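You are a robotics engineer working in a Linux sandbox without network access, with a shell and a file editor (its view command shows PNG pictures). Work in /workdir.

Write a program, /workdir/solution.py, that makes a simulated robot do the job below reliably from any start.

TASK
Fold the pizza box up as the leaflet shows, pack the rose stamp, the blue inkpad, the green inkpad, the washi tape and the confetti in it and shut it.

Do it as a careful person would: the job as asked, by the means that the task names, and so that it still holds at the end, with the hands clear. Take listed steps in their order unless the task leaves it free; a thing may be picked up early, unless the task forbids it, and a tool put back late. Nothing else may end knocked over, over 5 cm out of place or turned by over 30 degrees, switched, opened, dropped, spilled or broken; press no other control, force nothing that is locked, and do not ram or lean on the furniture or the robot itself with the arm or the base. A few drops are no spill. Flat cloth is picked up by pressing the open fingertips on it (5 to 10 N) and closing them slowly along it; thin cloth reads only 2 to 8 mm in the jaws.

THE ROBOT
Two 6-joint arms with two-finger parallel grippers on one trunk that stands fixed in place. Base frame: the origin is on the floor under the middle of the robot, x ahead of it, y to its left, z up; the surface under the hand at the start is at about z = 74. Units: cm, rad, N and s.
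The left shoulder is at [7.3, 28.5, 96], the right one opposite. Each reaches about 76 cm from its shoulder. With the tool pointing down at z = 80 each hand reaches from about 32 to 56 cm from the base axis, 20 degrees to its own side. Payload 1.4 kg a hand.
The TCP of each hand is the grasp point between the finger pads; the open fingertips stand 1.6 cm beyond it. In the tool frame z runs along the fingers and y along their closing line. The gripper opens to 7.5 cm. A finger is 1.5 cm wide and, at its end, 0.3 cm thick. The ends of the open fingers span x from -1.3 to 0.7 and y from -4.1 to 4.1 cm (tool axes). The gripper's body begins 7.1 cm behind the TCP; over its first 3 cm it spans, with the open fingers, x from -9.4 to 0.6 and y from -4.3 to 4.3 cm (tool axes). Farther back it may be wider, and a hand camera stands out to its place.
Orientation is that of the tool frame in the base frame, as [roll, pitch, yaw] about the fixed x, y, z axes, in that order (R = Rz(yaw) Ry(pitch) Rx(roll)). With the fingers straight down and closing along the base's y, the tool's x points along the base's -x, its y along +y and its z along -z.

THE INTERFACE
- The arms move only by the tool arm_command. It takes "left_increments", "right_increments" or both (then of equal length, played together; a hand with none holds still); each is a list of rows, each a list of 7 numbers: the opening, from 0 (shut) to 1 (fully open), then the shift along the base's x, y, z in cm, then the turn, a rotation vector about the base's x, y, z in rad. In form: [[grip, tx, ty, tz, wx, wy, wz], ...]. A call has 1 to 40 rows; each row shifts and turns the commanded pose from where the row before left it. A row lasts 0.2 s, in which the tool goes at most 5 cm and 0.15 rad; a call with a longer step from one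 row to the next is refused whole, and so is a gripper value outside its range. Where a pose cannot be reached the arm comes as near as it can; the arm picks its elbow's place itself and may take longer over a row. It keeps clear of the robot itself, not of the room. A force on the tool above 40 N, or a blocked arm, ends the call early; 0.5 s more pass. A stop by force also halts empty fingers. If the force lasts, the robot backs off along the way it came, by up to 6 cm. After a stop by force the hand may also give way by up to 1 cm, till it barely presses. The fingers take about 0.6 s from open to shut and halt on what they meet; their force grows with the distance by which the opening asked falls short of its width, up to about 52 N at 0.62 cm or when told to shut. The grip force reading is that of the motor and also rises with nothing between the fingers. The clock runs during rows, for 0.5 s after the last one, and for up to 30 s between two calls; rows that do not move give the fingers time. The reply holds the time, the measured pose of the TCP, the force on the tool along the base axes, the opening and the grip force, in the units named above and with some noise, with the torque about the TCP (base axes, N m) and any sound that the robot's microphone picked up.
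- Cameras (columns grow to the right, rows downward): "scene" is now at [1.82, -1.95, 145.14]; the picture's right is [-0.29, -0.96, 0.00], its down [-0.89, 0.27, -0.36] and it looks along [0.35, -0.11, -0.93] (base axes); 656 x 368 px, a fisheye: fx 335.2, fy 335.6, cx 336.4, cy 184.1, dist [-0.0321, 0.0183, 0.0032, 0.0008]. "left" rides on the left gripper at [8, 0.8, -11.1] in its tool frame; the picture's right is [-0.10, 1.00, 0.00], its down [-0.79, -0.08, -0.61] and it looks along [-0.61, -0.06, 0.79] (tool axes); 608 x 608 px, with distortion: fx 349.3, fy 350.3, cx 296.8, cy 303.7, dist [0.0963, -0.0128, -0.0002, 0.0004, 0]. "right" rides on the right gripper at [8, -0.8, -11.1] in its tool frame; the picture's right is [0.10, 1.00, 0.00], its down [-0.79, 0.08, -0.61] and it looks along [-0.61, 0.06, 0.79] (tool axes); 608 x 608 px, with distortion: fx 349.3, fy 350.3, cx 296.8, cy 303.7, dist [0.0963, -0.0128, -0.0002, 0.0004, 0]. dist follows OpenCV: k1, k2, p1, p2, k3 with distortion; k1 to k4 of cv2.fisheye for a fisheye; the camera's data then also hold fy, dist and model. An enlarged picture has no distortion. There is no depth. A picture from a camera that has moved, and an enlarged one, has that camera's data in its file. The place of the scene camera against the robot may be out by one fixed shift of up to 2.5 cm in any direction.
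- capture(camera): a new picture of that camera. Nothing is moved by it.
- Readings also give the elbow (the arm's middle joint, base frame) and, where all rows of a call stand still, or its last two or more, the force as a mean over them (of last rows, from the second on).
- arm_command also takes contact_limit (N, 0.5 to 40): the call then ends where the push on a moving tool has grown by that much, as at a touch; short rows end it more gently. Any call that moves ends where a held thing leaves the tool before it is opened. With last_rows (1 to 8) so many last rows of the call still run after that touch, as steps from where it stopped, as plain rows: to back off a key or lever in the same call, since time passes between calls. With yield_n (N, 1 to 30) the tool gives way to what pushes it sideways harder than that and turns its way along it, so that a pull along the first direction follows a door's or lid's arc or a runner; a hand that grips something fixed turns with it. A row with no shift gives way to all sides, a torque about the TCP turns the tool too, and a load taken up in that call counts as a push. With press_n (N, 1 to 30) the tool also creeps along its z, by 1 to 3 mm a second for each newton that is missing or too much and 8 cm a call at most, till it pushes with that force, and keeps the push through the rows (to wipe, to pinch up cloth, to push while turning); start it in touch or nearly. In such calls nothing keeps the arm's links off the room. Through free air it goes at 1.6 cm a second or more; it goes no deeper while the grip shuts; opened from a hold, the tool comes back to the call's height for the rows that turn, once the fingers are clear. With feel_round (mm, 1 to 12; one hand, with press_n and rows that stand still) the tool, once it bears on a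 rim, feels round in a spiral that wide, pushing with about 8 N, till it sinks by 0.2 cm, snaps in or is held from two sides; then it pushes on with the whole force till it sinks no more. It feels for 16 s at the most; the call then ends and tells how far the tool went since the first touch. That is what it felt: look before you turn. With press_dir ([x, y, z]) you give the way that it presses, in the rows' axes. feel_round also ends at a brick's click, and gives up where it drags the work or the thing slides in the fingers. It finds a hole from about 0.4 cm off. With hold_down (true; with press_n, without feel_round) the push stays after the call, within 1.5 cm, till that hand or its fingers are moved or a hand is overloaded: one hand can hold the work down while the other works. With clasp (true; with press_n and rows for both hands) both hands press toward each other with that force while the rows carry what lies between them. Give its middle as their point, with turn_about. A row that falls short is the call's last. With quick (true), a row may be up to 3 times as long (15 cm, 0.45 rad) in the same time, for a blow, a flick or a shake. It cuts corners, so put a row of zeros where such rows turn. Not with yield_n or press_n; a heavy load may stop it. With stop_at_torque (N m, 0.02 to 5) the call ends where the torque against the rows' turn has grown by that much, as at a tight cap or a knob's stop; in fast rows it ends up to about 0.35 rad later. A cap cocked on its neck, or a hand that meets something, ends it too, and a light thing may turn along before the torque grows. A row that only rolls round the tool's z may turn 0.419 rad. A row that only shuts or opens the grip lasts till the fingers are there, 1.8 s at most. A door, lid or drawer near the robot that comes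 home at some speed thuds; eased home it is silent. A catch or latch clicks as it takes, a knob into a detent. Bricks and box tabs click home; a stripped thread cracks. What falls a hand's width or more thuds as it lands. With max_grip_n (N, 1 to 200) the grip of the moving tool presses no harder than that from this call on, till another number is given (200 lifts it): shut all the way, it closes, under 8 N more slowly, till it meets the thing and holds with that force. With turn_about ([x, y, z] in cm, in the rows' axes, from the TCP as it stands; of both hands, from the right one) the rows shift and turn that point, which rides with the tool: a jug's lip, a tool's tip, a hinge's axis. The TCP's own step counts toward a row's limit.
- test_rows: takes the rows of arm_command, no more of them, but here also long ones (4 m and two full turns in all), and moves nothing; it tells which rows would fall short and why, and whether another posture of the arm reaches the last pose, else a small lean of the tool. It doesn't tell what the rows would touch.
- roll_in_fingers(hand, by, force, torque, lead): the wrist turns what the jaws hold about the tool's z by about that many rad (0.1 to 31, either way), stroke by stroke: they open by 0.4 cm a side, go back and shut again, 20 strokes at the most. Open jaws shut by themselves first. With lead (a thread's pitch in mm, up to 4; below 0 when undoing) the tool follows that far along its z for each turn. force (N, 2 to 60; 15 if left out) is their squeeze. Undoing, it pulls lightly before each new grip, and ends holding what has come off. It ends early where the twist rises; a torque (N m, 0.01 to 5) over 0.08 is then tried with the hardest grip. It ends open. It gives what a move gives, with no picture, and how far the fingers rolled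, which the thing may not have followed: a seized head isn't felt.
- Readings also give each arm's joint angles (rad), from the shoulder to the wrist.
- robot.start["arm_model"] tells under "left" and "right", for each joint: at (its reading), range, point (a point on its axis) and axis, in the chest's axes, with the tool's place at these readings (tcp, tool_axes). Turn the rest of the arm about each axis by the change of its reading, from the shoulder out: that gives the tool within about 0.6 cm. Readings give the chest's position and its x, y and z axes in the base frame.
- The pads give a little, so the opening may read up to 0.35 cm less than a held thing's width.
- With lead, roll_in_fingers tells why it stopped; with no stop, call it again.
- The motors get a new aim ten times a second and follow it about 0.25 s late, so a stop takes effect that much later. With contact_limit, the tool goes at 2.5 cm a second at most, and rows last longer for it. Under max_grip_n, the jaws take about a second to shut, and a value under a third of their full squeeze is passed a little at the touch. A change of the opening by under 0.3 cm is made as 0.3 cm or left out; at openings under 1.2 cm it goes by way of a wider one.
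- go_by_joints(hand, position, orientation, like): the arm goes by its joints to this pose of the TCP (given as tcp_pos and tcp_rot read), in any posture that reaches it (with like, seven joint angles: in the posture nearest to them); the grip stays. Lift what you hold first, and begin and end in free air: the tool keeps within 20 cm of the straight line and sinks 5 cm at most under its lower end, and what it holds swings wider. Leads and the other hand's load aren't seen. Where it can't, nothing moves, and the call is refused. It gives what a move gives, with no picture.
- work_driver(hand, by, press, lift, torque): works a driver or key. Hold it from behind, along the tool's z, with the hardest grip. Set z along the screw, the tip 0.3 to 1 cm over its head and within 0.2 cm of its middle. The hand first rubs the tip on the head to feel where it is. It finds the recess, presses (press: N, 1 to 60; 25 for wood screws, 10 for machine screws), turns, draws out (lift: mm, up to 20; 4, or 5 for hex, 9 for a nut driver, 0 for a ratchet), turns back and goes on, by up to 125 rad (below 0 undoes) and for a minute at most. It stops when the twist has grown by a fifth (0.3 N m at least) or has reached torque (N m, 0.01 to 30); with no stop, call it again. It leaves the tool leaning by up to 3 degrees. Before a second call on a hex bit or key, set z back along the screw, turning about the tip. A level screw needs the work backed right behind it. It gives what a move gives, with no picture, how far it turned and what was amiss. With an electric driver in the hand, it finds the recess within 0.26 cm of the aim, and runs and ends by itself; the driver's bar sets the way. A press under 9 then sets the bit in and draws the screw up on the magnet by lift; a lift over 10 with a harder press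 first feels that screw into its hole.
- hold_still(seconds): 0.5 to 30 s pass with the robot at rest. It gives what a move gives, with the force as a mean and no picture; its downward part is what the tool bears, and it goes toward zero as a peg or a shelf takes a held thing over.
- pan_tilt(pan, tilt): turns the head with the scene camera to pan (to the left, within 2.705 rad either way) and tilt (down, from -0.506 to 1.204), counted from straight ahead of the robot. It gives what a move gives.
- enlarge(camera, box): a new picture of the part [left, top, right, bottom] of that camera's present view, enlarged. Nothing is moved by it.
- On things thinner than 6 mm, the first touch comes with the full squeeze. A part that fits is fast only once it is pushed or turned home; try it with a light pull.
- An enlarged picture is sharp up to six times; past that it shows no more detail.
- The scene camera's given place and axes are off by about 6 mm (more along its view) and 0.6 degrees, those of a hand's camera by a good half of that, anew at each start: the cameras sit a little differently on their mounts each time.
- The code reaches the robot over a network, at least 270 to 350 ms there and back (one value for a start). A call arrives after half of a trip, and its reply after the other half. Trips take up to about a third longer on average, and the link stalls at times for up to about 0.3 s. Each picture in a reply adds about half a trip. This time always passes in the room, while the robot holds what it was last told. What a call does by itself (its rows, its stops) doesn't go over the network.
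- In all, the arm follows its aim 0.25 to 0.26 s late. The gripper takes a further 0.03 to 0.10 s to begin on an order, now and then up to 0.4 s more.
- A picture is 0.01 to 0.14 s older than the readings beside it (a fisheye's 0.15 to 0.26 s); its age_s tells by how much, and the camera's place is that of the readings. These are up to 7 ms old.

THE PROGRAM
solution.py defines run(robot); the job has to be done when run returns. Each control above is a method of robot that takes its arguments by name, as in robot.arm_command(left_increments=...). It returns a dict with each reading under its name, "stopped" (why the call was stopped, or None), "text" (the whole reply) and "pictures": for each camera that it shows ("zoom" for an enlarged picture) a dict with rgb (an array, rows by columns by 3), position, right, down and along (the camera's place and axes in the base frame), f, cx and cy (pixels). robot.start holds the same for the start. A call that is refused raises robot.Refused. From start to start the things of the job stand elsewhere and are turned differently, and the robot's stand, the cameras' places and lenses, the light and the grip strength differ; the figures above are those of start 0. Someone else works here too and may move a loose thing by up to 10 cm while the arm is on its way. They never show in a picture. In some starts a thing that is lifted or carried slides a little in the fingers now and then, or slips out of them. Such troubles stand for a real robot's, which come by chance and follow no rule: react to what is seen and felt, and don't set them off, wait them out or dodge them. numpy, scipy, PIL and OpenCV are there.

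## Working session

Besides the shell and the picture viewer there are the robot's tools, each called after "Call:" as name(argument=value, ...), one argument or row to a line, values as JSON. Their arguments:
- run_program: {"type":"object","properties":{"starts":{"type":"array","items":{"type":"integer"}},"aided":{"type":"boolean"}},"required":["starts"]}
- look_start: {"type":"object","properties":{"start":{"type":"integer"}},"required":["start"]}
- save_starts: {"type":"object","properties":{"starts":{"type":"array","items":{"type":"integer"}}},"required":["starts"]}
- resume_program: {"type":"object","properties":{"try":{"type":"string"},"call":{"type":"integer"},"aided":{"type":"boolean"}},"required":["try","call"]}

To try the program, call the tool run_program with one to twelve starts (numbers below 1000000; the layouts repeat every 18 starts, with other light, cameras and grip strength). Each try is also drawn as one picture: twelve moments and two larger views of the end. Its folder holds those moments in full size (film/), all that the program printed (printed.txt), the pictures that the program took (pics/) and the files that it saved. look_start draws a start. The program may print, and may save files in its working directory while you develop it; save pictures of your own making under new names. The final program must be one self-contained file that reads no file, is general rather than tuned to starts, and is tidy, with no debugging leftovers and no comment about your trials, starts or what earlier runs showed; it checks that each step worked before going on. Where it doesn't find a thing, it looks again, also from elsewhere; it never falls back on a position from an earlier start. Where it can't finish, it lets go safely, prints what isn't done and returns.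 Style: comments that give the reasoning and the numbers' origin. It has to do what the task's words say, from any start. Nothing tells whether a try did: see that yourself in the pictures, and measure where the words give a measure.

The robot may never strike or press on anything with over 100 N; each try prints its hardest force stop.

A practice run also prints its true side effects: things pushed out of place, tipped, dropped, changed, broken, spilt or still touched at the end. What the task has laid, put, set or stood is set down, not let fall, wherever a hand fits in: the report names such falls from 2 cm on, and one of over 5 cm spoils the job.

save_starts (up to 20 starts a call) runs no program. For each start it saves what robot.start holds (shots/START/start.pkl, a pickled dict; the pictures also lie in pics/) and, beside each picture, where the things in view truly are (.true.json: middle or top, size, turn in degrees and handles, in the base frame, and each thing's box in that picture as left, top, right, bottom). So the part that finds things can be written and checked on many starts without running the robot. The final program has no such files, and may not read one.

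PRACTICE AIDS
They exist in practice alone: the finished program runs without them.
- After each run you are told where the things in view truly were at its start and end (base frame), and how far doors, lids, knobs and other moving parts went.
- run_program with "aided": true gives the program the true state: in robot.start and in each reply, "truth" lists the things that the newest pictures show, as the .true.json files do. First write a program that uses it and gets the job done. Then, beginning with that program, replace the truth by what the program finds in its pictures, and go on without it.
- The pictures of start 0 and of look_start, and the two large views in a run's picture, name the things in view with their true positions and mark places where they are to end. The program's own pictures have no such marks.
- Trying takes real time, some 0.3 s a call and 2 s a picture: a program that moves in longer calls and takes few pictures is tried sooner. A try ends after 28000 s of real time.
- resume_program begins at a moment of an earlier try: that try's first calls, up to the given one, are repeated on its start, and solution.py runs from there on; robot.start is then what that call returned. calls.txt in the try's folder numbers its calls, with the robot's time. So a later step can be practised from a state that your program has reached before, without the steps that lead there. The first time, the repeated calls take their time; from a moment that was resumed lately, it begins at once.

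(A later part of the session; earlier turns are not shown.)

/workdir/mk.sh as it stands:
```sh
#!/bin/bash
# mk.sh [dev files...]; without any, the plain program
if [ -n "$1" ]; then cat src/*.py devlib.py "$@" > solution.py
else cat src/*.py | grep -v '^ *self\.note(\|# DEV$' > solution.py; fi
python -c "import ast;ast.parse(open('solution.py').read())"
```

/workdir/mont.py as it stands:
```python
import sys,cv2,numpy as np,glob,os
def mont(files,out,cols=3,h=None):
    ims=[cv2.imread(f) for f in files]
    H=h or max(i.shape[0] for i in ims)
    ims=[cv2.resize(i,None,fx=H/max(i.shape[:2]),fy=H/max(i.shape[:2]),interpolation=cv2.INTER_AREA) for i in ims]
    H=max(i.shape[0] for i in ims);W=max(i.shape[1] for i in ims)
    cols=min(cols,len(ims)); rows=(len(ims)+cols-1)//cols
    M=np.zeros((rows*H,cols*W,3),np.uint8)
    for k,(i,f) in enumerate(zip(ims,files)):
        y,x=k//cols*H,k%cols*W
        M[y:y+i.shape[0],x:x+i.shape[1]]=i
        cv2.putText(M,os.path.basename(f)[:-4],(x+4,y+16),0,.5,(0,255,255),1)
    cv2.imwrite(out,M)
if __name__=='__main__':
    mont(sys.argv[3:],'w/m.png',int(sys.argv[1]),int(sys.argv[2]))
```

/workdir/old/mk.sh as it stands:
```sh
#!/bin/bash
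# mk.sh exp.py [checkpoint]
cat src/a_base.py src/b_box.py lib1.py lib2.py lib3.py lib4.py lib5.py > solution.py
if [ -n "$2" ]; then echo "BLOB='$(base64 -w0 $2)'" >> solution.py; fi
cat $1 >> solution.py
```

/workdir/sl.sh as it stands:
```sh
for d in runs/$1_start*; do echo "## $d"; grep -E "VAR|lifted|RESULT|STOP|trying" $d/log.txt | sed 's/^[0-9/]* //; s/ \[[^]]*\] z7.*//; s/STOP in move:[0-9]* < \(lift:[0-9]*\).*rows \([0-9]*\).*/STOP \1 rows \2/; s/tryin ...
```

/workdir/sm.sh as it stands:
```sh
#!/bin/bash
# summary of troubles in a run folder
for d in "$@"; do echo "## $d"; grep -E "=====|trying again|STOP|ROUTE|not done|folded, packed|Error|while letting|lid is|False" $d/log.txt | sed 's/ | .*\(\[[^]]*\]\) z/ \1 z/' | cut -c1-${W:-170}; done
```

```bash
cd /workdir; ./mk.sh; cp solution.py w/final_096.py; W=200 ./sm.sh runs/096_start* | grep -v "=====\|scene False" | sed 's/(the readings.*//; s/; the commanded.*//' | cut -c1-200; python mont.py 4 330 runs/096_start*/snap_end.jpg
```

```text
## runs/096_start26
11/7 lag left [-1.71 11.68 -12.58 1.81 5.54 -0.77] [0 0 0 0 0 0] False [46.4 29.1 5] z74.1
15/9 lag left [-2.82 -6.76 -3.7 1.41 7.1 5.66] [-1.2 1.7 -2.72 1.74 0.46 -1.58] False [46.4 29.1 5] z74.1
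20/11 lag left [1.74 -1.19 -0.09 0.69 0.12 -1.49] [-1 0.97 -4.07 2.84 1.25 -0.76] False [46.4 29.1 5] z74.1
31/14 lag right [-2.14 14.84 -19.91 3.53 -1.56 0.42] [0 0 0 0 0 0] False [46.4 29.1 5] z74.1
35/16 lag right [1.38 6.82 -1.28 2.09 0.68 -5.65] [-1.33 2.65 -4.92 2.26 -1.67 -1.22] False [46.4 29.1 5] z74.1
40/18 lag right [-1.38 -2.38 -2.2 4.24 -2.39 4.75] [-1.21 2.1 -2.78 3.41 -2.16 -1.2] False [46.4 29.1 5] z74.1
58/27 lag left [1.53 -3.6 12.93 -10.38 3.58 -2.47] [-0.87 1.68 -3.04 2.55 0.53 0.37] False [46.4 29.1 5] z74.1
87/37 lag left [4.73 1.83 1.11 2.71 3.33 0.53] [-0.84 -1.71 0.7 -0.13 0.25 0.87] False [46.8 29.2 6] z74.1
110/46 lag left [1.36 -2.83 6.99 -5.37 0.63 -2.68] [0.14 -2.45 -0.22 1.92 -0.03 2.12] False [43.1 24.7 -1] z74.1
136/56 lag left [9.69 -0.17 6.12 -4.83 -2.1 4.74] [-0.18 -4.36 0.89 0.93 -1.03 2.03] False [43.1 24.6 -1] z74.1
161/67 lag left [0.18 4.04 0.35 -7.8 -4.95 -9.2] [2.09 -4.9 1.41 0.4 -0.15 4.19] False [43.1 24.5 -1] z74.1
186/78 lag left [4.37 4.74 2.23 -6.94 2.96 1.3] [0.83 -4.02 0.04 -0.86 -0.39 1.53] False [43 24.5 -1] z74.1
205/87 lag left [4.95 9.1 -14.09 8.36 8.22 10.16] [1.2 -3.19 -0.35 -1.48 -0.59 2.81] False [39.6 24.4 -2] z74.1
231/97 lag left [4.38 10.77 -15.17 8.75 7.35 5.06] [1.64 -1.31 -3.42 2.67 0.86 3.67] False [40 24.4 -2] z74.1
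259/107 lag left [4.78 19.34 -29.33 25.19 5.78 10.3] [1.77 0.52 -5.9 5.7 1.6 2.74] False [39.5 24.5 -2] z74.1
282/117 lag left [5.57 3.95 -7.35 12.3 5.83 8.05] [1.98 4.36 -11.88 10.34 1.65 3.66] False [39.5 24.4 -2] z74.1
303/128 lag left [6.99 16.35 -5.06 -3.53 7.61 6.18] [2.37 2.44 -11.57 12.13 1.71 3.62] False [39.4 24.5 -2] z74.1
326/139 lag right [0.26 5.95 -3.72 -1.35 -1.77 5.7] [-0.57 -0.09 -1.56 3.51 -1.03 -0.77] False [39.3 24.6 -2] z74.1
335/144 lag left [7.24 5.18 -1.12 0.48 7.51 6.7] [3.07 4.81 -10.67 8.63 2.28 3.04] False [39.3 24.6 -2] z74.1
372/157 lag right [-1.44 -3.52 15.34 -14.19 -7.12 1.01] [-1.01 -0.08 -1.15 3.25 -0.05 -0.18] False [39.4 24.6 -2] z74.1
384/162 lag left [3.55 1.04 7.94 -15.02 2.74 -3.64] [3.63 3.12 -8.85 7.39 2.65 2.79] False [39.3 24.6 -2] z74.1
422/175 lag right [-3.59 9.08 -7.75 8.17 -3.95 -4.56] [-1.83 -2.91 4.84 -0.78 -0.97 -1.17] False [39.4 24.6 -2] z74.1
433/180 lag left [-1.24 0.16 5.33 -6.84 4.38 -3.96] [2.91 0.7 -2.76 1.87 1.47 2.21] False [39.4 24.6 -2] z74.1
471/193 lag right [-0.47 7.65 8.95 -16.78 4.09 0.76] [-3.05 -1.11 2.12 3.11 -0.67 -3.54] False [39.3 24.6 -2] z74.1
  STOP in move:994 < land:1301 < pin:1566 < turn_ear:1591 rows 2 tip [34.66 8.73 75.2] z [0.55 0.4 -0.73] F [-0.6, 0.7, 0.7] q [0.94 0.68 2.21 -0.53 1.8 1.83] call 197 []
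trying again: stopped in row 3 (right hand): the arm was blocked
497/203 lag right [-0.35 -0.14 17.56 -9.78 8.62 5.19] [-2.96 -0.28 3.12 -1.66 -0.44 -3.6] False [39.3 24.6 -2] z74.1
508/208 lag left [3.86 7.91 -4.55 -4.11 7.1 4.92] [0.98 -1.26 -1.39 0.45 1.14 1.71] False [39.3 24.6 -2] z74.1
547/221 lag left [4.56 2.13 3.16 -8.47 -4.26 2.93] [1.15 -0.31 -1.29 0.29 1.73 1.32] False [40.2 24.4 -5] z74.2
558/226 lag right [-8.03 -9.4 34.7 -27.97 3.82 -2.78] [-2.87 -2.04 6.4 -2.9 1.08 -2.31] False [40.2 24.4 -5] z74.1
600/241 lag left [-1.94 -1.81 6.48 -6.06 3.34 -6.42] [1.49 -1.38 -1 -1.14 1.13 3.15] False [40.2 24.4 -5] z74.1
624/250 lag left [0.99 1.74 8.29 -5.98 -7.4 -11.3] [-0.23 -3.31 0.19 -1.42 0.6 1.63] False [41.4 15.1 -3] z74.1
637/257 lag right [13.61 -4.19 7.66 2.46 6.5 1.77] [-2.87 -2.04 6.4 -2.9 1.08 -2.31] False [41.7 15 -3] z74.1
680/274 lag left [2.49 1.31 -2.61 -3.28 -2.67 -6.54] [-0.55 -3.59 1.57 -1.58 -0.6 -0.9] False [41.7 14.9 -3] z74.1
704/284 lag left [0.56 5.58 -3.2 -3.91 -2.45 -9.58] [-0.33 -3.92 1.37 -0.89 -0.02 -1.24] False [41.7 14 -3] z74.1
731/294 lag left [-1.41 -6.32 2.24 4.55 1.82 -11.67] [-0.75 -2.87 1.05 -0.6 0.45 -2.39] False [41.6 13.6 -4] z74.1
761/304 lag left [-5.72 -10.56 2.29 4.27 -5.44 -11.56] [-1.64 -5.71 0.35 2.15 -0.11 -3.83] False [41.4 13.5 -4] z74.1
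788/314 lag left [-1.96 2.94 -0.98 2.18 4.87 -8.97] [-3.56 -5.36 -0.11 3.99 -0.51 -4.8] False [41.4 13.5 -4] z74.1
814/325 lag left [2.73 -0 8.64 -7.53 2.63 -2.21] [-3.77 -4.67 -1.43 4.64 -0.09 -4.7] False [41.3 13.4 -4] z74.1
838/336 lag left [6.37 -0.27 2.65 0.49 5.18 13.21] [-2.51 -5.07 0.54 2.19 -0.48 -2.6] False [41.2 13.4 -4] z74.1
864/346 lag left [2.36 -12.57 15.87 -0.36 6.91 4] [-0.53 -5.43 2.22 2.88 0.02 0.79] False [41.5 13.3 -4] z74.1
891/356 lag left [-4.32 0.41 9.93 -2.64 8.59 -0.52] [-0.36 -9.37 7.37 3.11 0.89 0.41] False [41.5 13.1 -3] z74.1
914/366 lag left [-0.33 0.9 9.43 -7.03 -5.16 -1.36] [-2.24 -8.24 9.19 0.18 2 -1.22] False [41.7 13.4 -2] z74.1
932/375 lag left [-0.04 2.13 9.37 -13.17 -7.14 0.62] [-2.35 -7.3 10.31 -0.78 1.05 -2.61] False [39.2 15.4 -3] z74.1
954/386 lag left [8.85 0.07 4.91 -6.08 5.48 10.91] [-2.35 -6.27 11.08 -3.3 -0.21 -2.99] False [39.1 15.5 -3] z74.1
975/395 lag right [0.85 10.85 -17.77 4.43 -3.85 2.26] [1.38 -4.48 5.73 -0.09 3.9 -2.44] False [39.9 12.4 -3] z74.1
985/400 lag left [2.83 4.22 14.16 -8.11 0.14 -11.55] [0.32 -6.17 10.28 -2.93 0.3 -0.17] False [39.9 12.3 -3] z74.1
1024/417 lag right [4.1 1.09 8.73 -5.37 9.67 1.14] [0.53 -1.68 -0.27 2.47 2.78 -2.38] False [39.9 12.4 -3] z74.1
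1044/427 lag right [5.93 3.86 -5.95 -4.33 0.64 -0.67] [0.92 -2.65 3.48 1.32 3.64 -2.67] False [39.9 12.4 -3] z74.1
1067/438 lag right [6.06 2.98 6.67 -9.33 5.53 1.17] [1.73 -2.5 1.7 0.82 2.48 -3.42] False [39.9 12.4 -3] z74.1
1085/448 lag right [-0.01 14.33 -23.21 18.3 7.11 4.31] [2.34 -2.65 4.24 -1.02 2.19 -3.39] False [39.9 12.4 -3] z74.1
1110/459 lag right [3.97 2.08 3.24 -2.09 -3.36 -4.89] [0.94 0.64 -2.94 3.57 2.47 -2.43] False [39.9 12.4 -3] z74.1
1128/469 lag right [3.33 -0.7 0.68 1.96 2.81 0.89] [1.16 -0.73 -2.14 3.07 1.92 -1.82] False [39.9 12.4 -3] z74.1
1155/480 lag left [1.71 5.63 4.58 -7.64 2.88 -7.31] [0.38 -4.85 10.39 -3.29 1.45 -2.23] False [39.9 12.4 -3] z74.1
1175/490 lag left [3.72 -9.21 10.79 -7.92 -0.41 8.13] [0.09 -3.5 9.7 -5.79 0.68 -2.41] False [39.9 12.4 -3] z74.1
1198/501 lag left [9.33 4.94 7.18 -7.84 -3.58 -0.07] [1.87 -3.42 8.97 -5.23 -0.62 -0.6] False [39.9 12.4 -3] z74.1
1216/511 lag left [3.9 -17.16 18.81 -10.12 3.03 4.47] [3.42 -2.71 9.49 -4.81 -0.3 0.91] False [39.9 12.4 -3] z74.1
1237/522 lag right [1.86 4.54 8.19 -7.94 -6 -5.16] [1.12 -2.52 -0.24 1.54 0.99 -2.36] False [40.5 13.2 1] z74.1
1270/539 lag right [9.14 -5.37 -4.58 5.25 3.87 -4.25] [0.65 -2.2 1.24 -0.11 0.09 -4.55] False [40.1 12 1] z74.1
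1272/541 lag right [3.59 -12.53 8.24 2.38 3.65 -10.55] [2.51 -1.35 0.54 0.3 0.02 -3.11] False [40 11.1 2] z74.1
1299/561 lid is [86.89 92.25 92] [40 10.9 1] z74.1
the box is folded, packed and shut
## runs/096_start3
12/7 lag left [1.15 4.08 -1.11 -6.27 2.4 3.37] [0 0 0 0 0 0] False [44.4 13.5 3] z74.1
15/9 lag left [1.07 5.64 -1.42 5.38 4.39 0.57] [-0.34 -0.58 0.72 -0.68 -0.48 -0.34] False [44.4 13.5 3] z74.1
20/11 lag left [4.55 3.72 -5.26 5.59 2.19 -0.78] [0.65 -0.51 1.13 -0.06 -0.22 -1.41] False [44.4 13.5 3] z74.1
32/14 lag right [-1.18 0.11 2.62 -11.09 1.23 -1.6] [0 0 0 0 0 0] False [44.4 13.5 3] z74.1
35/16 lag right [1.41 4.73 0.18 4.86 1.78 -5.35] [-1.04 -1.77 1.84 -2.13 -0.83 -1.83] False [44.4 13.5 3] z74.1
39/18 lag right [-2.8 -4.07 -0.82 -2.18 -0.71 0.79] [-1 -1.62 0.29 1.17 -1.25 -1.54] False [44.4 13.5 3] z74.1
56/27 lag left [3.38 -0.73 3.9 -9.77 4.79 -0.68] [1.13 -1.04 0.26 0.43 -0 0.12] False [44.4 13.5 3] z74.1
83/37 lag left [2.51 1.87 3.36 -3.42 5.06 -2.11] [1.11 -2.75 0.3 -1.43 0.24 1.23] False [43.7 13.6 3] z74.1
111/47 lag left [-0.4 1.41 1.83 -0.82 1.54 -4.79] [0.84 -3.16 0.17 -0.82 0.48 1.58] False [43.3 14 4] z74.1
131/56 lag left [7.18 -3.33 3.5 0.85 3.09 8.04] [-0.22 -3.59 -0.38 0.38 -0.4 1.02] False [39.9 15.1 -2] z74.1
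155/66 lag left [2.98 1.75 1.67 -6.34 -2.44 -1.07] [1.31 -5.31 -0.27 1.72 1.85 1.77] False [40 15.1 -1] z74.1
178/77 lag left [3.68 2.54 -1.23 1.83 -4.41 0.19] [1.12 -4.99 -0.74 0.5 1.76 2.27] False [39.9 15.1 -1] z74.1
202/88 lag left [3.2 -0.92 6.88 -6.25 6.56 -6.49] [1.2 -4.53 0.17 2.1 1.11 2.99] False [39.8 15.1 -1] z74.1
221/97 lag left [-2.17 0.59 4.37 -10.4 3.88 -0.74] [1.11 -5.25 1.13 0.8 1.55 1.5] False [36.7 15.2 -3] z74.1
247/107 lag left [1.66 -0.98 9.06 -6.94 4.01 4.81] [-0.57 -5.3 3.15 -1.36 2.28 -0.52] False [36.3 15.4 -3] z74.1
  STOP in move:994 < lift:1396 < crease:1502 < fold_sides:2325 rows 12 tip [48.25 14.98 75.9] z [0.53 -0.03 -0.85] F [1.6, -0.1, -0.1] q [0.31 0.57 2.21 -0.13 1.71 1.82] call 113 []
trying again: stopped in row 8 (left hand): the force on the tool passed its limit at 40 N 
274/119 lag left [-1.37 -1.16 9.15 -4.99 2.01 6.32] [-0.59 -5.8 5.97 -1.83 2.41 -0.27] False [35.7 15.5 -3] z74.1
297/129 lag left [-2.74 -2.38 9.93 -7.96 9.31 4.85] [-1.51 -6.21 7.98 -3.98 3.49 0.36] False [35.7 15.7 -4] z74.1
317/140 lag left [-7.97 -3.04 13.31 -13.39 5.25 5.86] [-2.57 -6.86 7.51 -3.97 4.04 0.36] False [35.2 15.8 -4] z74.1
  STOP in move:994 < nip:1481 < crease:1506 < fold_sides:2325 rows 6 tip [42.23 15.41 75.84] z [0.54 -0.03 -0.84] F [0.1, 0.1, -1.0] q [0.36 0.45 2.47 -0.27 1.74 1.86] call 145 []
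trying again: stopped in row 7 (left hand): the arm was blocked (hand on something outside)
338/151 lag left [-4.89 2.1 0.38 -7.88 2.61 3.86] [-4.88 -7.52 8.2 -5.6 3.2 0.66] False [32.3 16.2 -4] z74.1
357/160 lag right [-0.81 2.22 5.98 -5.63 -2.9 -0.97] [-0.85 -0.55 -1.1 1.03 0.11 -2.19] False [38.3 15.1 -3] z74.1
366/165 lag left [-3.23 -5.07 9.29 -8.07 6.05 11.28] [-5.57 -6.43 6.91 -5.08 4.23 0.27] False [38.3 15.1 -3] z74.1
400/178 lag right [1.75 -3.99 9.45 -10.59 -1.61 7.77] [-1.53 -1.52 2.08 0.23 0.41 -3.17] False [38.2 15.2 -3] z74.1
410/183 lag left [-8.45 6.43 -12.59 7.13 -3.98 -6.61] [-5.56 -7.82 6.57 -4.78 3.57 2.22] False [38.2 15.2 -3] z74.1
445/196 lag right [1.65 -2.44 10.19 -11.91 -6.33 4.66] [-1.23 -4.06 5.34 -1.81 1 -1.24] False [38.2 15.2 -3] z74.1
457/201 lag left [-6.3 -2.08 1.01 -0.33 -6.65 -2.06] [-7.12 -5.35 1.87 -0.01 0.11 0.92] False [38.2 15.2 -3] z74.1
493/214 lag right [4.19 4.52 0.56 -0.03 9.34 -0.29] [-1.06 -5.37 7.84 -3.64 0 -0.82] False [38.1 15.2 -2] z74.2
504/219 lag left [-1.14 -8.67 19.66 -15.81 10.25 14.41] [-7.56 -6.17 2.66 1.1 -3.12 1.38] False [38.1 15.2 -2] z74.2
538/232 lag left [-12.59 3.05 5.8 -1.5 -14.08 -8.47] [-6.32 -8.72 8.81 -5.17 -0.31 3.94] False [38.6 15.1 -4] z74.2
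548/237 lag right [1.26 3.4 -5.81 -4.34 -1.33 4.27] [-0.18 -4.21 4.61 -1.36 1.6 0.69] False [38.6 15.1 -4] z74.1
586/252 lag left [-12.23 8.47 -9.59 20.09 -11.17 -17.56] [-8.89 -6.99 6.86 -2.87 -3.24 1.57] False [38.6 15.1 -4] z74.1
599/259 lag right [3.11 -0.95 7.14 -7.11 2.39 1.91] [-0.43 -3.72 2.53 -1.05 1.92 0.41] False [38.6 15 -4] z74.1
640/276 lag left [-12.38 8.18 -14.7 1.51 -8.54 -7.81] [-10.59 -4.15 0.87 5.22 -4.42 -2.82] False [38.6 14.9 -4] z74.1
664/286 lag left [-10.32 6.54 -15.47 3.6 -9.03 -6] [-11.81 -2.25 -2.75 5.31 -4.45 -2.97] False [38.6 15.1 -4] z74.1
689/296 lag left [-8.6 3.15 -5.56 9.68 0.39 -9.02] [-12.06 -1.41 -5.52 5.99 -4.63 -2.53] False [38.6 15.3 -4] z74.1
718/306 lag left [-10.2 -9.17 3.96 1.37 -1.67 -8.56] [-11.71 -1.85 -6.58 8.3 -3.33 -3.12] False [38.4 15.3 -5] z74.1
745/316 lag left [-7.83 8.12 -9 5.91 0.53 -1.77] [-11.95 -5.84 -4.47 7.42 -4.03 -3.41] False [38.5 15.3 -5] z74.1
769/327 lag left [-5.35 14.05 -13.32 7.04 1.72 3.58] [-11.4 -3.45 -6.88 8.17 -3.86 -1.57] False [38.4 15.3 -5] z74.1
792/338 lag left [-1.76 -1.49 1.99 -13.2 6.78 11.9] [-10.28 -0 -9.86 9.03 -3.39 1.33] False [38.3 15.2 -5] z74.1
818/348 lag left [-3.15 4.21 -8.87 -4.87 3.93 10.41] [-8.41 -2.25 -5.26 3.56 -1.54 3.15] False [38.7 15.2 -5] z74.1
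845/358 lag left [-5.53 20.76 -36.42 21.78 0.75 -0.41] [-7.52 -2.11 -5.29 2.23 -1.1 3.98] False [39 15 -4] z74.1
868/368 lag left [-6.58 -2.06 4.07 -5.71 -3.65 12.29] [-7.52 -2.11 -5.29 2.23 -1.1 3.98] False [38.7 15.1 -5] z74.1
888/379 lag left [-6.95 1.66 -2.06 0.01 -1.46 9.2] [-7.93 -3.89 -1.43 1.05 -0.66 5.12] False [38.7 15.1 -5] z74.1
911/390 lag left [-3.7 -3.7 7.18 -0.13 1.22 6.69] [-8.33 -4.03 -0.57 1.94 0.3 4.99] False [38.6 15.1 -4] z74.1
932/399 lag right [-0.99 3.79 0.29 -0.94 -1.97 -2.69] [-0.06 -4.69 2.86 -1.67 3.26 -0.49] False [37.9 7 -2] z74.1
941/404 lag left [-9.31 3.38 4.6 2.14 -9.55 -1.58] [-7.63 -5.73 0.7 2.52 -0.63 6.85] False [37.9 7 -2] z74.1
978/421 lag right [-0.34 -0.15 2.5 -0.53 -3.2 -5.09] [-1.03 -3.95 3.14 -0.25 2.89 0.2] False [37.9 7.1 -2] z74.1
  STOP in travel:1071 < hover:1284 < put_down:2271 < pack:2307 rows 10 tip [44.97 -5.86 82.56] z [0.06 0.19 -0.98] F [4.6, 2.6, 1.1] q [0.58 0.79 1.25 0.96 1.47 -0.69] call 431 []
trying again: stopped in row 6 (right hand): the held thing left the tool
1008/436 lag right [-3.08 1.94 -2 -1.7 9.88 4.57] [-1.51 -4.61 1.9 0.87 2.26 -0.04] False [37.9 7.1 -2] z74.1
1026/446 lag right [-1.89 -17.61 28.33 -15.24 -1.58 -1.38] [-2.67 -4.44 1.78 1.3 3.35 -0] False [37.9 7.1 -2] z74.1
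  STOP in move:994 < put_down:2276 < pack:2307 < see_through:2351 rows 6 tip [38.52 10.03 74.43] z [0 0.2 -0.98] F [1.1, 0.8, -0.6] q [0.91 1.19 0.83 0.99 1.48 -0.65] call 449 []
trying again: stopped in row 7 (right hand): the held thing left the tool
1048/457 lag right [-11.83 21.84 3.86 -14.74 5.44 -11.12] [-3.13 -10.19 10.79 -4.87 3.07 0.93] False [37.8 7.1 -2] z74.1
1065/467 lag right [-6.47 -8.26 51.05 -28.55 -7.87 -0.49] [-6.43 -2.38 7.67 -6.63 2.58 -1.33] False [37.8 7.1 -2] z74.1
1086/478 lag right [-5.12 7.07 -7.99 -4.99 7.9 3.85] [-6.43 -2.38 7.67 -6.63 2.58 -1.33] False [37.8 7.1 -2] z74.1
1102/488 lag right [-8.57 2.94 -10.12 7.16 1.9 -8.6] [-6.73 -1.35 4.02 -4.94 2.98 -1.13] False [37.8 7.1 -2] z74.1
1123/499 lag right [-10.23 12.25 -20.25 5.33 -7.65 -12.02] [-7.97 -1.86 0.83 -2.51 3.85 -2.02] False [37.8 7.1 -2] z74.1
1139/509 lag right [-10.07 -1.7 15.39 -11.14 -8.09 -2.09] [-9.34 0.58 -4.45 1.04 -0.8 -3.67] False [37.8 7.1 -2] z74.1
1160/520 lag right [-5 17.06 -19.22 3.21 -17.68 -5.38] [-10.25 -1.91 2.56 -3.81 -4.19 -4.55] False [37.8 7.1 -2] z74.1
1178/530 lag right [-4.92 -27.2 58.8 -37.5 10.16 5.33] [-9.36 1.98 -2.93 -0.51 -7.03 -3.45] False [37.8 7.1 -2] z74.1
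1199/541 lag right [-4.61 26.11 -16.38 7.81 -16.89 -7.07] [-9.36 1.98 -2.93 -0.51 -7.03 -3.45] False [37.8 7.1 -2] z74.1
1229/558 lag right [0.5 8.02 -9.56 7.2 -0.19 -9.89] [-8.63 7.42 -8.01 3.19 -8.79 -5.88] False [37.6 5.8 -2] z74.1
1232/560 lag right [-4.33 7.51 -0.37 2.9 -6.25 -6.66] [-6.58 9.4 -7.43 3.19 -7.41 -5.73] False [37.3 4.4 -2] z74.1
1256/580 lid is [86.3 93.21 92] [37.4 5.3 -2] z74.1
the box is folded, packed and shut
## runs/096_start36
13/7 lag left [1.64 1.92 1.48 -5.91 4.39 1.48] [0 0 0 0 0 0] False [31.7 3.2 -16] z74.1
16/9 lag left [-4.41 -1.07 1.29 1.81 3.43 2.29] [-0.2 -1.22 1.49 -0.57 0.12 -0.91] False [31.7 3.2 -16] z74.1
22/11 lag left [2.01 4.29 -5.72 4.58 -1.76 -6.46] [-0.77 -2.98 1.1 -0.64 -0.09 -1.3] False [31.7 3.2 -16] z74.1
< truncated lines 139-702 >
...0 lag left [-1.8 9.23 -0.67 -5.89 4.6 -11.66] [-2.48 3.87 -7.32 1.07 1.05 -6.75] False [39.3 21.8 -1] z74.1
455/193 lag right [-3.67 4.22 0.85 -1.8 -0.14 -8.66] [-1.57 4.58 -10.53 6.84 -0.8 -2.02] False [39.2 21.7 0] z74.2
465/198 lag left [-7.45 10.93 -4.53 -2.18 5.65 -9.91] [-2.97 3.68 -6.37 0.18 0.91 -6.88] False [39.2 21.7 0] z74.1
500/211 lag left [-6.22 9.11 1.31 -6.18 -2.29 -10.74] [-5 4.06 -4.77 0.67 1.13 -9.13] False [39.8 21.6 -2] z74.2
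511/216 lag right [-0.87 5.45 0.8 -4.1 -4.33 2.16] [-2.89 2.67 -8.16 5.45 -1.8 -2.67] False [39.8 21.6 -2] z74.1
551/231 lag left [-4.15 15.98 0.04 -10 2.31 -14.13] [-6.06 3.77 -4 -0.18 1.31 -8.27] False [39.8 21.6 -2] z74.1
573/240 lag left [-1.76 4.38 -3.45 2.41 -5.14 -10.27] [-6.18 5.63 -3.84 -1.93 0.41 -8.67] False [39.8 15.5 -2] z74.1
586/247 lag right [1.48 3.54 -3.42 1.46 -4.47 4.88] [-2.97 1.7 -4.43 3.78 -1.36 -2.57] False [40 15.4 -2] z74.1
632/265 lag left [-1.77 4.77 0.73 -8.96 -3.82 -11.14] [-5.54 3.46 -4.77 0.57 -0.06 -7.8] False [40 15.3 -2] z74.1
656/275 lag left [-2.22 13.68 -15.69 -1.07 -2.76 -8.09] [-5.1 2.05 -2.07 -1.09 0.01 -7.45] False [40 15.6 -2] z74.1
682/285 lag left [-3.83 5.69 4.36 -8.65 2.01 -14.38] [-4.93 3.74 -5.11 0.12 0.38 -6.29] False [39.9 15.6 -2] z74.1
711/295 lag left [-5.83 7.16 -0.14 -6.92 -1.42 -12.35] [-5.29 2.52 -3.32 -1.31 0.41 -7.37] False [39.6 15.6 -3] z74.1
738/305 lag left [-2.25 10.71 -2.02 -3.14 1.86 -10.89] [-6.14 5.71 -3.41 -1.79 -1.34 -7.51] False [39.6 15.7 -3] z74.1
762/316 lag left [-1.88 10.74 -2.01 -8.61 7.91 -9.54] [-5.66 5.41 -4.05 -1 -1.58 -7.17] False [39.5 15.7 -3] z74.1
786/327 lag left [0.8 16.84 -11.02 -7.18 6.64 -3.33] [-5.22 5.21 -4.48 -2.08 0.07 -6.53] False [39.5 15.6 -4] z74.1
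812/337 lag left [-5.39 17.71 -16.21 -1.31 4.25 -5.44] [-4.1 6.9 -5.4 -2.41 0.84 -6.92] False [39.8 15.6 -3] z74.1
830/346 lag left [-1.67 10.1 -8.37 -1.81 7.58 2.04] [-5.18 8.34 -7.59 -0.88 0.66 -7.83] False [37.7 15.4 -2] z74.1
856/356 lag left [0.12 11.81 -9.58 2.17 6.77 -0.33] [-4.81 7.07 -6.77 0.04 1.54 -6.22] False [37.6 15.2 0] z74.1
877/366 lag left [3.77 6.73 4.1 -2.71 -1.87 3.9] [-4.02 6.69 -6.57 -0.52 1.91 -5.8] False [37.5 15.1 0] z74.1
897/377 lag left [-0.83 2.42 -0.37 3.03 -0.36 1.86] [-2.38 4.9 -4.42 0.02 1.98 -4.24] False [37.4 15.1 1] z74.1
920/388 lag left [-2.14 4.41 4.5 -14.96 8.19 -4.83] [-2.6 2.36 -4.25 2.12 2.48 -3.76] False [37.3 15.1 1] z74.1
942/397 lag right [-2.46 8.13 -11.98 6.66 -7.01 -0.54] [-2.33 0.45 -5.17 4.28 -1.09 -1.68] False [38 10.1 -1] z74.1
952/402 lag left [1.77 14.08 -4.85 -8.17 0.03 -1.08] [-3.15 1.17 -0.58 -1.8 2.99 -2.73] False [38 10.1 -1] z74.1
992/419 lag left [-1.39 -6.22 24.54 -17.15 -0.5 -5.58] [-2.37 3.24 -2.91 -2.51 3.3 -0.88] False [38.1 10.2 -2] z74.1
1010/429 lag left [1.08 13.7 -16.98 4.76 -0.05 -2.99] [-2.76 -1.39 6.37 -8.1 0.96 -0.94] False [38.1 10.2 -2] z74.1
1034/440 lag left [-7.98 30.65 -38.24 17.71 -2.81 -18.81] [-0.92 4.94 -1.68 -3.04 1.83 -2.91] False [38.1 10.2 -2] z74.1
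1051/450 lag left [0.43 -6.01 12.72 -17.17 2.23 -1.15] [-0.92 4.94 -1.68 -3.04 1.83 -2.91] False [38.1 10.2 -2] z74.1
1071/461 lag right [-1.43 12.83 -14.65 6.03 1.31 5.13] [-3.06 0.96 -6.17 6.2 -1.67 -2.69] False [38.1 10.2 -2] z74.1
1088/471 lag right [3.45 8.51 -9.78 14.81 2.5 -3.52] [-3.26 2.72 -7.66 7.35 -1.97 -1.69] False [38.1 10.2 -2] z74.1
1112/482 lag left [2.75 22.81 -27.34 12.46 -1.37 -0.03] [0.18 3.45 1.59 -6.08 2.03 -3.73] False [38.1 10.2 -2] z74.1
1129/492 lag left [8.08 2.58 -3.35 1.54 4.75 1.65] [0.26 7.46 -6.04 0.68 2.21 -3.97] False [38.1 10.2 -2] z74.1
1149/503 lag right [0.81 4.5 0.62 -0.27 -3.18 -6.36] [-1.94 2.66 -7.25 8.39 0.57 -0.89] False [38.1 10.2 -2] z74.1
1166/513 lag right [-1.47 3.13 -15.71 18.68 4.66 4.15] [-1.8 1.41 -5.94 6.99 0.64 -1.18] False [38.1 10.2 -2] z74.1
1189/524 lag right [-1.85 5.39 -1.63 9.1 -5.62 1.18] [-2.39 0.13 -7.82 9.3 0.65 -0.93] False [38.1 10.2 -2] z74.1
1220/541 lag right [3.74 -9.54 -12.1 12.96 5.56 2.57] [-2.92 -0.09 -7.01 10.44 -0.03 -1.65] False [37.7 8.8 -2] z74.1
1223/543 lag right [-1.48 -12.31 -3.34 20.86 0.62 -5.67] [-1.61 -1.13 -7.49 9.99 0.45 0.97] False [37.5 7.6 -1] z74.1
1248/563 lid is [86.68 92.52 92] [37.5 7.9 0] z74.1
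the box is folded, packed and shut
## runs/096_start9
11/7 lag left [-0.9 -1.69 -2.77 0.4 7.62 -12.93] [0 0 0 0 0 0] False [39.2 20.8 -5] z74.1
15/9 lag left [5.26 -8.95 3.27 -3.9 0.85 13.56] [-0.96 -2.31 -1.88 1.32 1.09 -5.23] False [39.2 20.8 -5] z74.1
20/11 lag left [0.45 -4.62 2.47 0.29 -1.26 -6.14] [1.6 -2.5 -1.38 0.95 -0.18 -0.94] False [39.2 20.8 -5] z74.1
32/14 lag right [5.91 -0.15 16.55 -15.8 6.46 5.7] [0 0 0 0 0 0] False [39.2 20.8 -5] z74.1
35/16 lag right [-3.56 6.16 -0.91 -1.39 -1.39 -0.13] [1.08 -1.84 6.01 -3.54 0.74 0.36] False [39.2 20.8 -5] z74.1
39/18 lag right [-2.37 2.43 -4.51 7.18 -2.18 -0.06] [0.38 -1.24 4.99 -4.1 1.3 1.56] False [39.2 20.8 -5] z74.1
57/27 lag left [1.96 0.46 -2.55 5.49 0.63 -5.15] [0.56 -1.33 -1.28 1.95 -1.36 -1.15] False [39.2 20.8 -5] z74.1
86/37 lag left [2.28 10.72 4.94 -12 0.37 -3.5] [0.29 -2.6 -2.71 4.22 -1.97 -1] False [39.3 20.7 -5] z74.1
115/47 lag left [-3.31 2.78 1.82 -13.87 2.05 -8.6] [0.2 -0.4 -1.47 0.55 -2.46 -0.4] False [39.7 20.8 -4] z74.1
136/56 lag left [6 -2.24 3.64 1.34 0.63 -3.86] [-1.55 2.35 -1.53 -2.58 -2.31 -1.51] False [43.7 22 -2] z74.1
159/65 lag left [4.94 0.07 2.83 -12.37 3.36 -6.6] [0.03 -0.82 -1.03 -0.2 -2.63 -0.86] False [43 22.5 -3] z74.1
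186/75 lag left [10.67 3.95 -2.26 -1.06 5.09 1.56] [0.81 -2.35 -0.92 -2.65 -2.03 -1.24] False [43 22.5 -4] z74.1
207/84 lag left [4.29 1.36 12.88 -16.86 1.76 -2.81] [3.08 -2.26 -2.37 -0.97 -1.09 0.95] False [42.3 22.6 -4] z74.1
231/95 lag left [8.74 -5.48 10.31 -7.89 0.76 0.13] [2.75 -2.98 1.15 -4.54 0.96 1.18] False [42.4 22.6 -4] z74.1
256/106 lag left [4.02 -1.69 6.1 -2.89 2.72 -0.79] [3.86 -5.53 2.85 -4.34 2.1 2.21] False [42.3 22.5 -4] z74.1
276/115 lag left [1.72 19.08 -19.01 6.33 3.78 5.38] [3.22 -6.18 2.77 -2.71 1.09 2.66] False [40.1 23.5 -4] z74.1
302/125 lag left [-1.63 12.75 -18.99 14.52 2.1 0.18] [2.08 -0.4 -2.71 1.2 0.69 2.13] False [39.7 23.6 -4] z74.1
328/135 lag left [3.21 2.1 0.57 7.15 4.82 8.36] [0.28 1.75 -6.54 6.4 -0.08 0.19] False [39.9 23.7 -4] z74.1
355/145 lag left [2.59 12.29 -18.04 14.93 5.74 1.14] [0.47 0.05 -3.36 7.83 0.19 1.29] False [39.9 23.6 -3] z74.1
381/155 lag left [0.47 19.73 -30.08 19.24 3.16 -0.02] [0.41 1.92 -6.71 11.16 0.65 -0.1] False [39.9 23.6 -3] z74.1
407/165 lag left [1.89 -2.92 12.83 -5.89 4 6.32] [0.41 1.92 -6.71 11.16 0.65 -0.1] False [39.9 23.6 -3] z74.1
433/175 lag left [2.78 -9.87 22.11 -6.45 2.64 9.77] [0.17 -1.33 0.2 7.24 0.46 0.47] False [40.2 23.6 -3] z74.1
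459/185 lag left [2.95 -18.79 28.68 -7.16 2.35 8.37] [0.26 -5.69 7.82 4.34 -0.09 1.91] False [39.8 23.6 -3] z74.1
488/196 lag left [-1.61 -27.03 37.17 85.46 -7.03 2.48] [0.38 -11.42 15.13 2.09 -0.56 2.5] False [39.4 23.5 -3] z74.1
489/198 lag left [-0.72 -8.07 2.6 69.49 0.52 2.29] [0.38 -11.42 15.13 2.09 -0.56 2.5] False [39.4 23.5 -3] z74.1
  STOP in move:994 < release:1442 < bend:1457 < crease:1504 rows 2 tip [48.35 24.35 79.62] z [-0.31 -0.2 -0.93] F [-0.1, -0.5, -1.8] q [-0.02 1.1 0.9 1.38 1.4 1.52] call 205 ['left hand out of reach, 
trying again: a pose is out of reach
  STOP in move:994 < let_go:1523 < recover:1530 < crease:1510 rows 4 tip [47.56 24.18 80.24] z [-0.32 -0.2 -0.93] F [-10.1, -0.6, -0.8] q [-0.01 1.07 0.94 1.39 1.4 1.53] call 207 ['left hand out of re
while letting go: a pose is out of reach
  STOP in move:994 < let_go:1523 < recover:1530 < crease:1510 rows 2 tip [47.43 24.25 81.13] z [-0.31 -0.2 -0.93] F [-1.2, 0.7, -2.7] q [-0.02 1.04 0.95 1.39 1.4 1.53] call 208 ['left hand out of reac
while letting go: a pose is out of reach
517/211 lag left [1.81 -17.91 23.72 -4.69 -10.65 -0.46] [0.38 -11.42 15.13 2.09 -0.56 2.5] False [36.7 23.4 -3] z74.1
534/220 lag left [12.33 -23.8 32.83 -16.55 -2.63 14.11] [0.12 -15.17 18.76 1.25 -2.38 0.26] False [40.1 23.3 -3] z74.1
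555/231 lag left [2.85 2.88 12.81 -2.07 0.69 0.87] [0.12 -15.17 18.76 1.25 -2.38 0.26] False [38.5 23.7 -4] z74.1
576/242 lag left [-5 11.19 -5.5 10.15 -0.73 -4] [0.25 -11.55 15.92 1.46 -2.42 -0.91] False [37.2 24.1 -5] z74.1
593/251 lag left [2.06 5.94 24.4 -17.49 0.75 1.85] [-2.02 -6.53 10.54 5.26 -3.11 -3.18] False [39.9 23.5 -3] z74.1
613/262 lag left [-8.58 -0.69 21.64 -0.27 3.52 -5.75] [-1.48 -4.59 13.65 -0.36 -3.16 -3.02] False [38.6 23.8 -4] z74.1
633/271 lag right [-7.18 11.74 -10.04 2.18 -6.15 -8.2] [0.24 -1.94 3.19 -1.91 1.46 -0.28] False [41.8 23 -3] z74.1
643/276 lag left [-3.17 13.39 6.28 -7.9 0.79 -3.14] [-4.3 -5.22 17.1 -1.53 -2.35 -5.19] False [41.8 23 -3] z74.1
679/289 lag right [2.45 19.47 -25.3 6.33 -7.91 5.41] [-2.67 0.36 0.27 0.51 0.37 -4] False [41.8 23 -3] z74.2
690/294 lag left [5.05 -5.31 34.18 -35.17 4.6 -3.21] [-4.65 -1.44 12.8 -2.24 -2.57 -5.93] False [41.8 23 -3] z74.2
727/307 lag right [3.67 20.46 -28.25 11.92 2.81 2.59] [-1.83 4.29 -6.35 3.46 -0.91 -2.53] False [41.7 23 -3] z74.1
739/312 lag left [-2.34 4.07 12.59 -10.34 -5.54 -12.08] [-4.65 -1.44 12.8 -2.24 -2.57 -5.93] False [41.7 23 -3] z74.1
776/325 lag right [-2.05 6.81 1.74 -2.72 -3.37 1.67] [-0.87 7.34 -11.87 7.2 1.41 -2.34] False [41.5 23 -2] z74.1
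787/330 lag left [-2.69 -12.56 31.95 -18.74 5.18 0.3] [-4.65 -1.59 11.69 -3.47 -4.66 -6.42] False [41.7 23.2 -2] z74.1
824/343 lag left [0.3 19.03 -0.75 -13.31 -1.95 -11.12] [-4.65 -1.59 11.69 -3.47 -4.66 -6.42] False [42 23 -3] z74.2
835/348 lag right [-1.59 -6.31 18.88 -3.24 1.07 5.19] [-1.91 5.38 -8.84 5.42 -1.23 -2.49] False [42 23 -3] z74.1
875/363 lag left [3.27 6.93 2.95 -6.24 7.15 -8.16] [-3.85 2.8 6.91 -5.22 -2.65 -6.48] False [42 23.1 -3] z74.1
898/372 lag left [3.51 5.06 16.46 -16.63 2.95 -10.1] [-2.41 2.24 4.67 -4.33 -0.91 -5.64] False [41.6 14.6 -4] z74.1
912/379 lag right [1.76 5.26 0.35 -0.34 -9.64 -2.45] [-2.51 0.08 0.53 4.02 -1.74 -1.53] False [41.5 14.7 -5] z74.1
954/396 lag left [5.25 17.69 -11.23 -5.35 -0.84 -6.67] [-1.32 1.29 7.16 -6.82 1.45 -5.63] False [41.4 14.5 -5] z74.1
978/406 lag left [3.2 13.55 -5.91 -4.51 0.67 -4.46] [-0.04 4.41 2.69 -5.18 1.96 -4.59] False [41.5 14.8 -5] z74.1
1004/416 lag left [1.31 11.64 12.25 -18.83 7.9 -9.83] [0.24 5.35 1.16 -3.78 2.77 -3.2] False [41.5 14.3 -5] z74.1
1033/426 lag left [2.76 10.39 14.38 -25.84 1.31 -11.92] [-0.13 5.44 3.44 -7.09 3.86 -3.84] False [41.6 14.2 -6] z74.1
trying again: the jaws missed the card
1057/436 lag left [10.4 15.92 4.44 -9.04 11.59 -3.63] [0.05 8.72 5.67 -11.52 4.3 -4.92] False [42 14.1 -7] z74.1
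1083/446 lag left [3.69 23.21 -2.18 -2.04 5.17 -2.37] [2.46 12.68 4.25 -9.58 7.69 -3.18] False [42 14.1 -8] z74.1
1104/455 lag left [3.53 22.32 -4.61 -0.37 12.83 -6.49] [2.14 14.04 1.27 -6.12 5.73 -1.59] False [41.7 14 -5] z74.1
1129/466 lag left [9.01 19.75 -2.19 -0.93 13.48 -3.68] [1.87 14.73 -1.54 -3.19 6.66 -1.71] False [41.7 14 -5] z74.1
1152/477 lag left [-0.96 11.86 23.93 -43.76 -4.47 -1.12] [3.32 14.43 -2.79 -1.31 7.51 -0.95] False [41.7 13.8 -6] z74.1
1170/486 lag left [-1.13 5.38 -18.38 12.51 9.77 -1.64] [3.32 14.43 -2.79 -1.31 7.51 -0.95] False [39.3 14.1 -5] z74.1
1196/496 lag left [3.8 1.76 5.57 -11.66 12.26 0.01] [1.29 9.92 -6.41 4.03 6.99 -2.51] False [39.6 14.1 -5] z74.1
1221/506 lag left [3.94 -13.33 18.35 -2.45 12.27 -0.45] [1.36 5.67 -1.77 0.53 7.37 -3.1] False [39.8 14 -3] z74.1
1249/516 lag left [-0.01 -14.48 35.59 53.76 -3.88 -11.09] [1.44 -1.83 5.32 0.83 7.64 -3.66] False [40 13.8 -2] z74.1
1250/518 lag left [2.48 -4.96 -7.62 42.89 2.2 -6.93] [1.44 -1.83 5.32 0.83 7.64 -3.66] False [40 13.8 -2] z74.1
  STOP in move:994 < release:1442 < bend:1457 < crease:1504 rows 2 tip [50.31 35.3 79.77] z [-0.25 0.2 -0.95] F [5.5, -0.4, -0.8] q [0.09 1.12 0.82 1.36 1.77 -1.52] call 525 ['left hand out of reach, 
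trying again: a pose is out of reach
  STOP in move:994 < let_go:1523 < recover:1530 < crease:1510 rows 4 tip [49.2 35.37 81.26] z [-0.27 0.2 -0.94] F [0.5, 0.7, -1.5] q [0.1 1.07 0.88 1.38 1.77 -1.52] call 527 ['left hand out of reach, 
while letting go: a pose is out of reach
  STOP in move:994 < let_go:1523 < recover:1530 < crease:1510 rows 2 tip [49.19 35.41 81.28] z [-0.27 0.2 -0.94] F [-0.7, 0.4, -2.1] q [0.09 1.07 0.88 1.38 1.77 -1.52] call 528 ['left hand out of reac
while letting go: a pose is out of reach
1280/531 lag left [-0.01 -0.24 8.66 -3.69 -1.67 0.08] [1.44 -1.83 5.32 0.83 7.64 -3.66] False [37.2 14.5 -2] z74.1
1297/540 lag left [-0.09 14.16 -12.48 -2.09 -10.11 -4.45] [0.32 -3.15 7.23 0.68 3.65 -3.89] False [39.3 14.3 -5] z74.1
1318/551 lag left [1.03 6.72 7.52 -6.56 -6.8 1.95] [-0.49 0.24 2.37 1.05 0.72 -5.41] False [39 14.2 -3] z74.1
1338/562 lag left [-1.29 7.98 6.49 -13.57 -7.34 -4.38] [-0.73 0.38 2.86 -0.03 -0.34 -4.55] False [38.8 14.3 -2] z74.1
1361/571 lag right [4.84 -0.15 -0.66 -4.56 1.35 -2.15] [-1.92 -0.17 -0.58 3.91 -2.91 -3.16] False [39.8 10.8 -5] z74.1
  STOP in move:994 < land:1301 < pin:1566 < raise_back:1843 rows 3 tip [36.09 12.29 74.92] z [-0 0.58 -0.82] F [0.2, -0.1, -0.6] q [0.85 0.78 1.82 0.07 1.18 -2.02] call 575 []
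trying again: stopped in row 4 (right hand): the arm was blocked (hand on something outside)
1388/581 lag right [2.02 5.7 -7.57 -0.04 -4.44 5.52] [-0.58 -1.96 -1.65 2.57 -0.43 -1.51] False [39.4 10.6 -5] z74.1
1397/586 lag left [-3.2 13.17 4.17 -3.18 -10.14 -14.3] [-1.59 0.86 5 -2.89 -3.64 -5.85] False [39.5 10.5 -4] z74.1
1437/603 lag left [4.17 15.91 -10.34 1.2 -2.32 -0.71] [-2.76 2.75 3.7 -1.78 -4.39 -7.03] False [39.5 10.6 -4] z74.1
1454/613 lag left [7.43 -4.31 7.93 -15.11 -3.23 -0.11] [-1.37 4.9 0.54 0.31 -2.57 -3.79] False [39.5 10.6 -4] z74.1
1477/624 lag left [-6.37 2.37 7.98 -8.69 -3.07 -15.33] [1.96 3.94 1.71 -3.11 -1.57 -1.33] False [39.5 10.6 -4] z74.1
1495/634 lag left [-2.51 -10.35 19.81 -18.63 -1.4 0.73] [-1.23 1.67 4.64 -3.59 -3.22 -4.18] False [39.5 10.6 -4] z74.1
1516/645 lag right [-5.48 10.09 -13.78 8.11 -2.7 -9.36] [-0.49 -1.46 -2.38 2.99 -0.43 -0.75] False [39.5 10.6 -4] z74.1
1534/655 lag right [4.1 19.38 -22.24 12.39 4.17 5.7] [-2.68 0.2 -4.75 5.72 0.09 -1.98] False [39.5 10.6 -4] z74.1
1556/666 lag right [4.47 9.94 -19.1 2.95 3.01 2.31] [-1.33 4.16 -11.05 8.92 0.11 -1.03] False [39.5 10.6 -4] z74.1
1574/676 lag right [9 6.01 -0.41 -2.56 -0.5 8.3] [-0.28 4.09 -12.41 8.33 1.94 1.33] False [39.5 10.6 -4] z74.1
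1596/687 lag right [3.37 3.93 -1.29 0.75 -2.52 -6.76] [1.81 2.87 -9.86 6.26 2.01 2.1] False [39.5 10.6 -4] z74.1
1615/697 lag right [1.52 20.08 -30.67 10.37 0.64 -2.37] [1.59 1.39 -8.34 5.81 1.85 0.79] False [39.5 10.6 -4] z74.1
1639/708 lag right [1.82 -20.1 13.77 -1.61 -4.22 17.99] [1.59 1.39 -8.34 5.81 1.85 0.79] False [39.5 10.6 -4] z74.1
1671/725 lag right [0 -21.45 -7.11 9.81 4.78 13.89] [0.97 -6.86 -2.76 4.79 1.23 4.6] False [39 9.4 -4] z74.1
1674/727 lag right [-4.42 -24.86 1.91 15.84 -2.51 8.65] [-0.01 -9.44 -3.01 5.09 1.1 8.74] False [38.8 8.6 -3] z74.1
1700/748 lid is [94.36 85.17 73.95] [38.8 8.5 -3] z74.1
the box is folded, packed and shut
```

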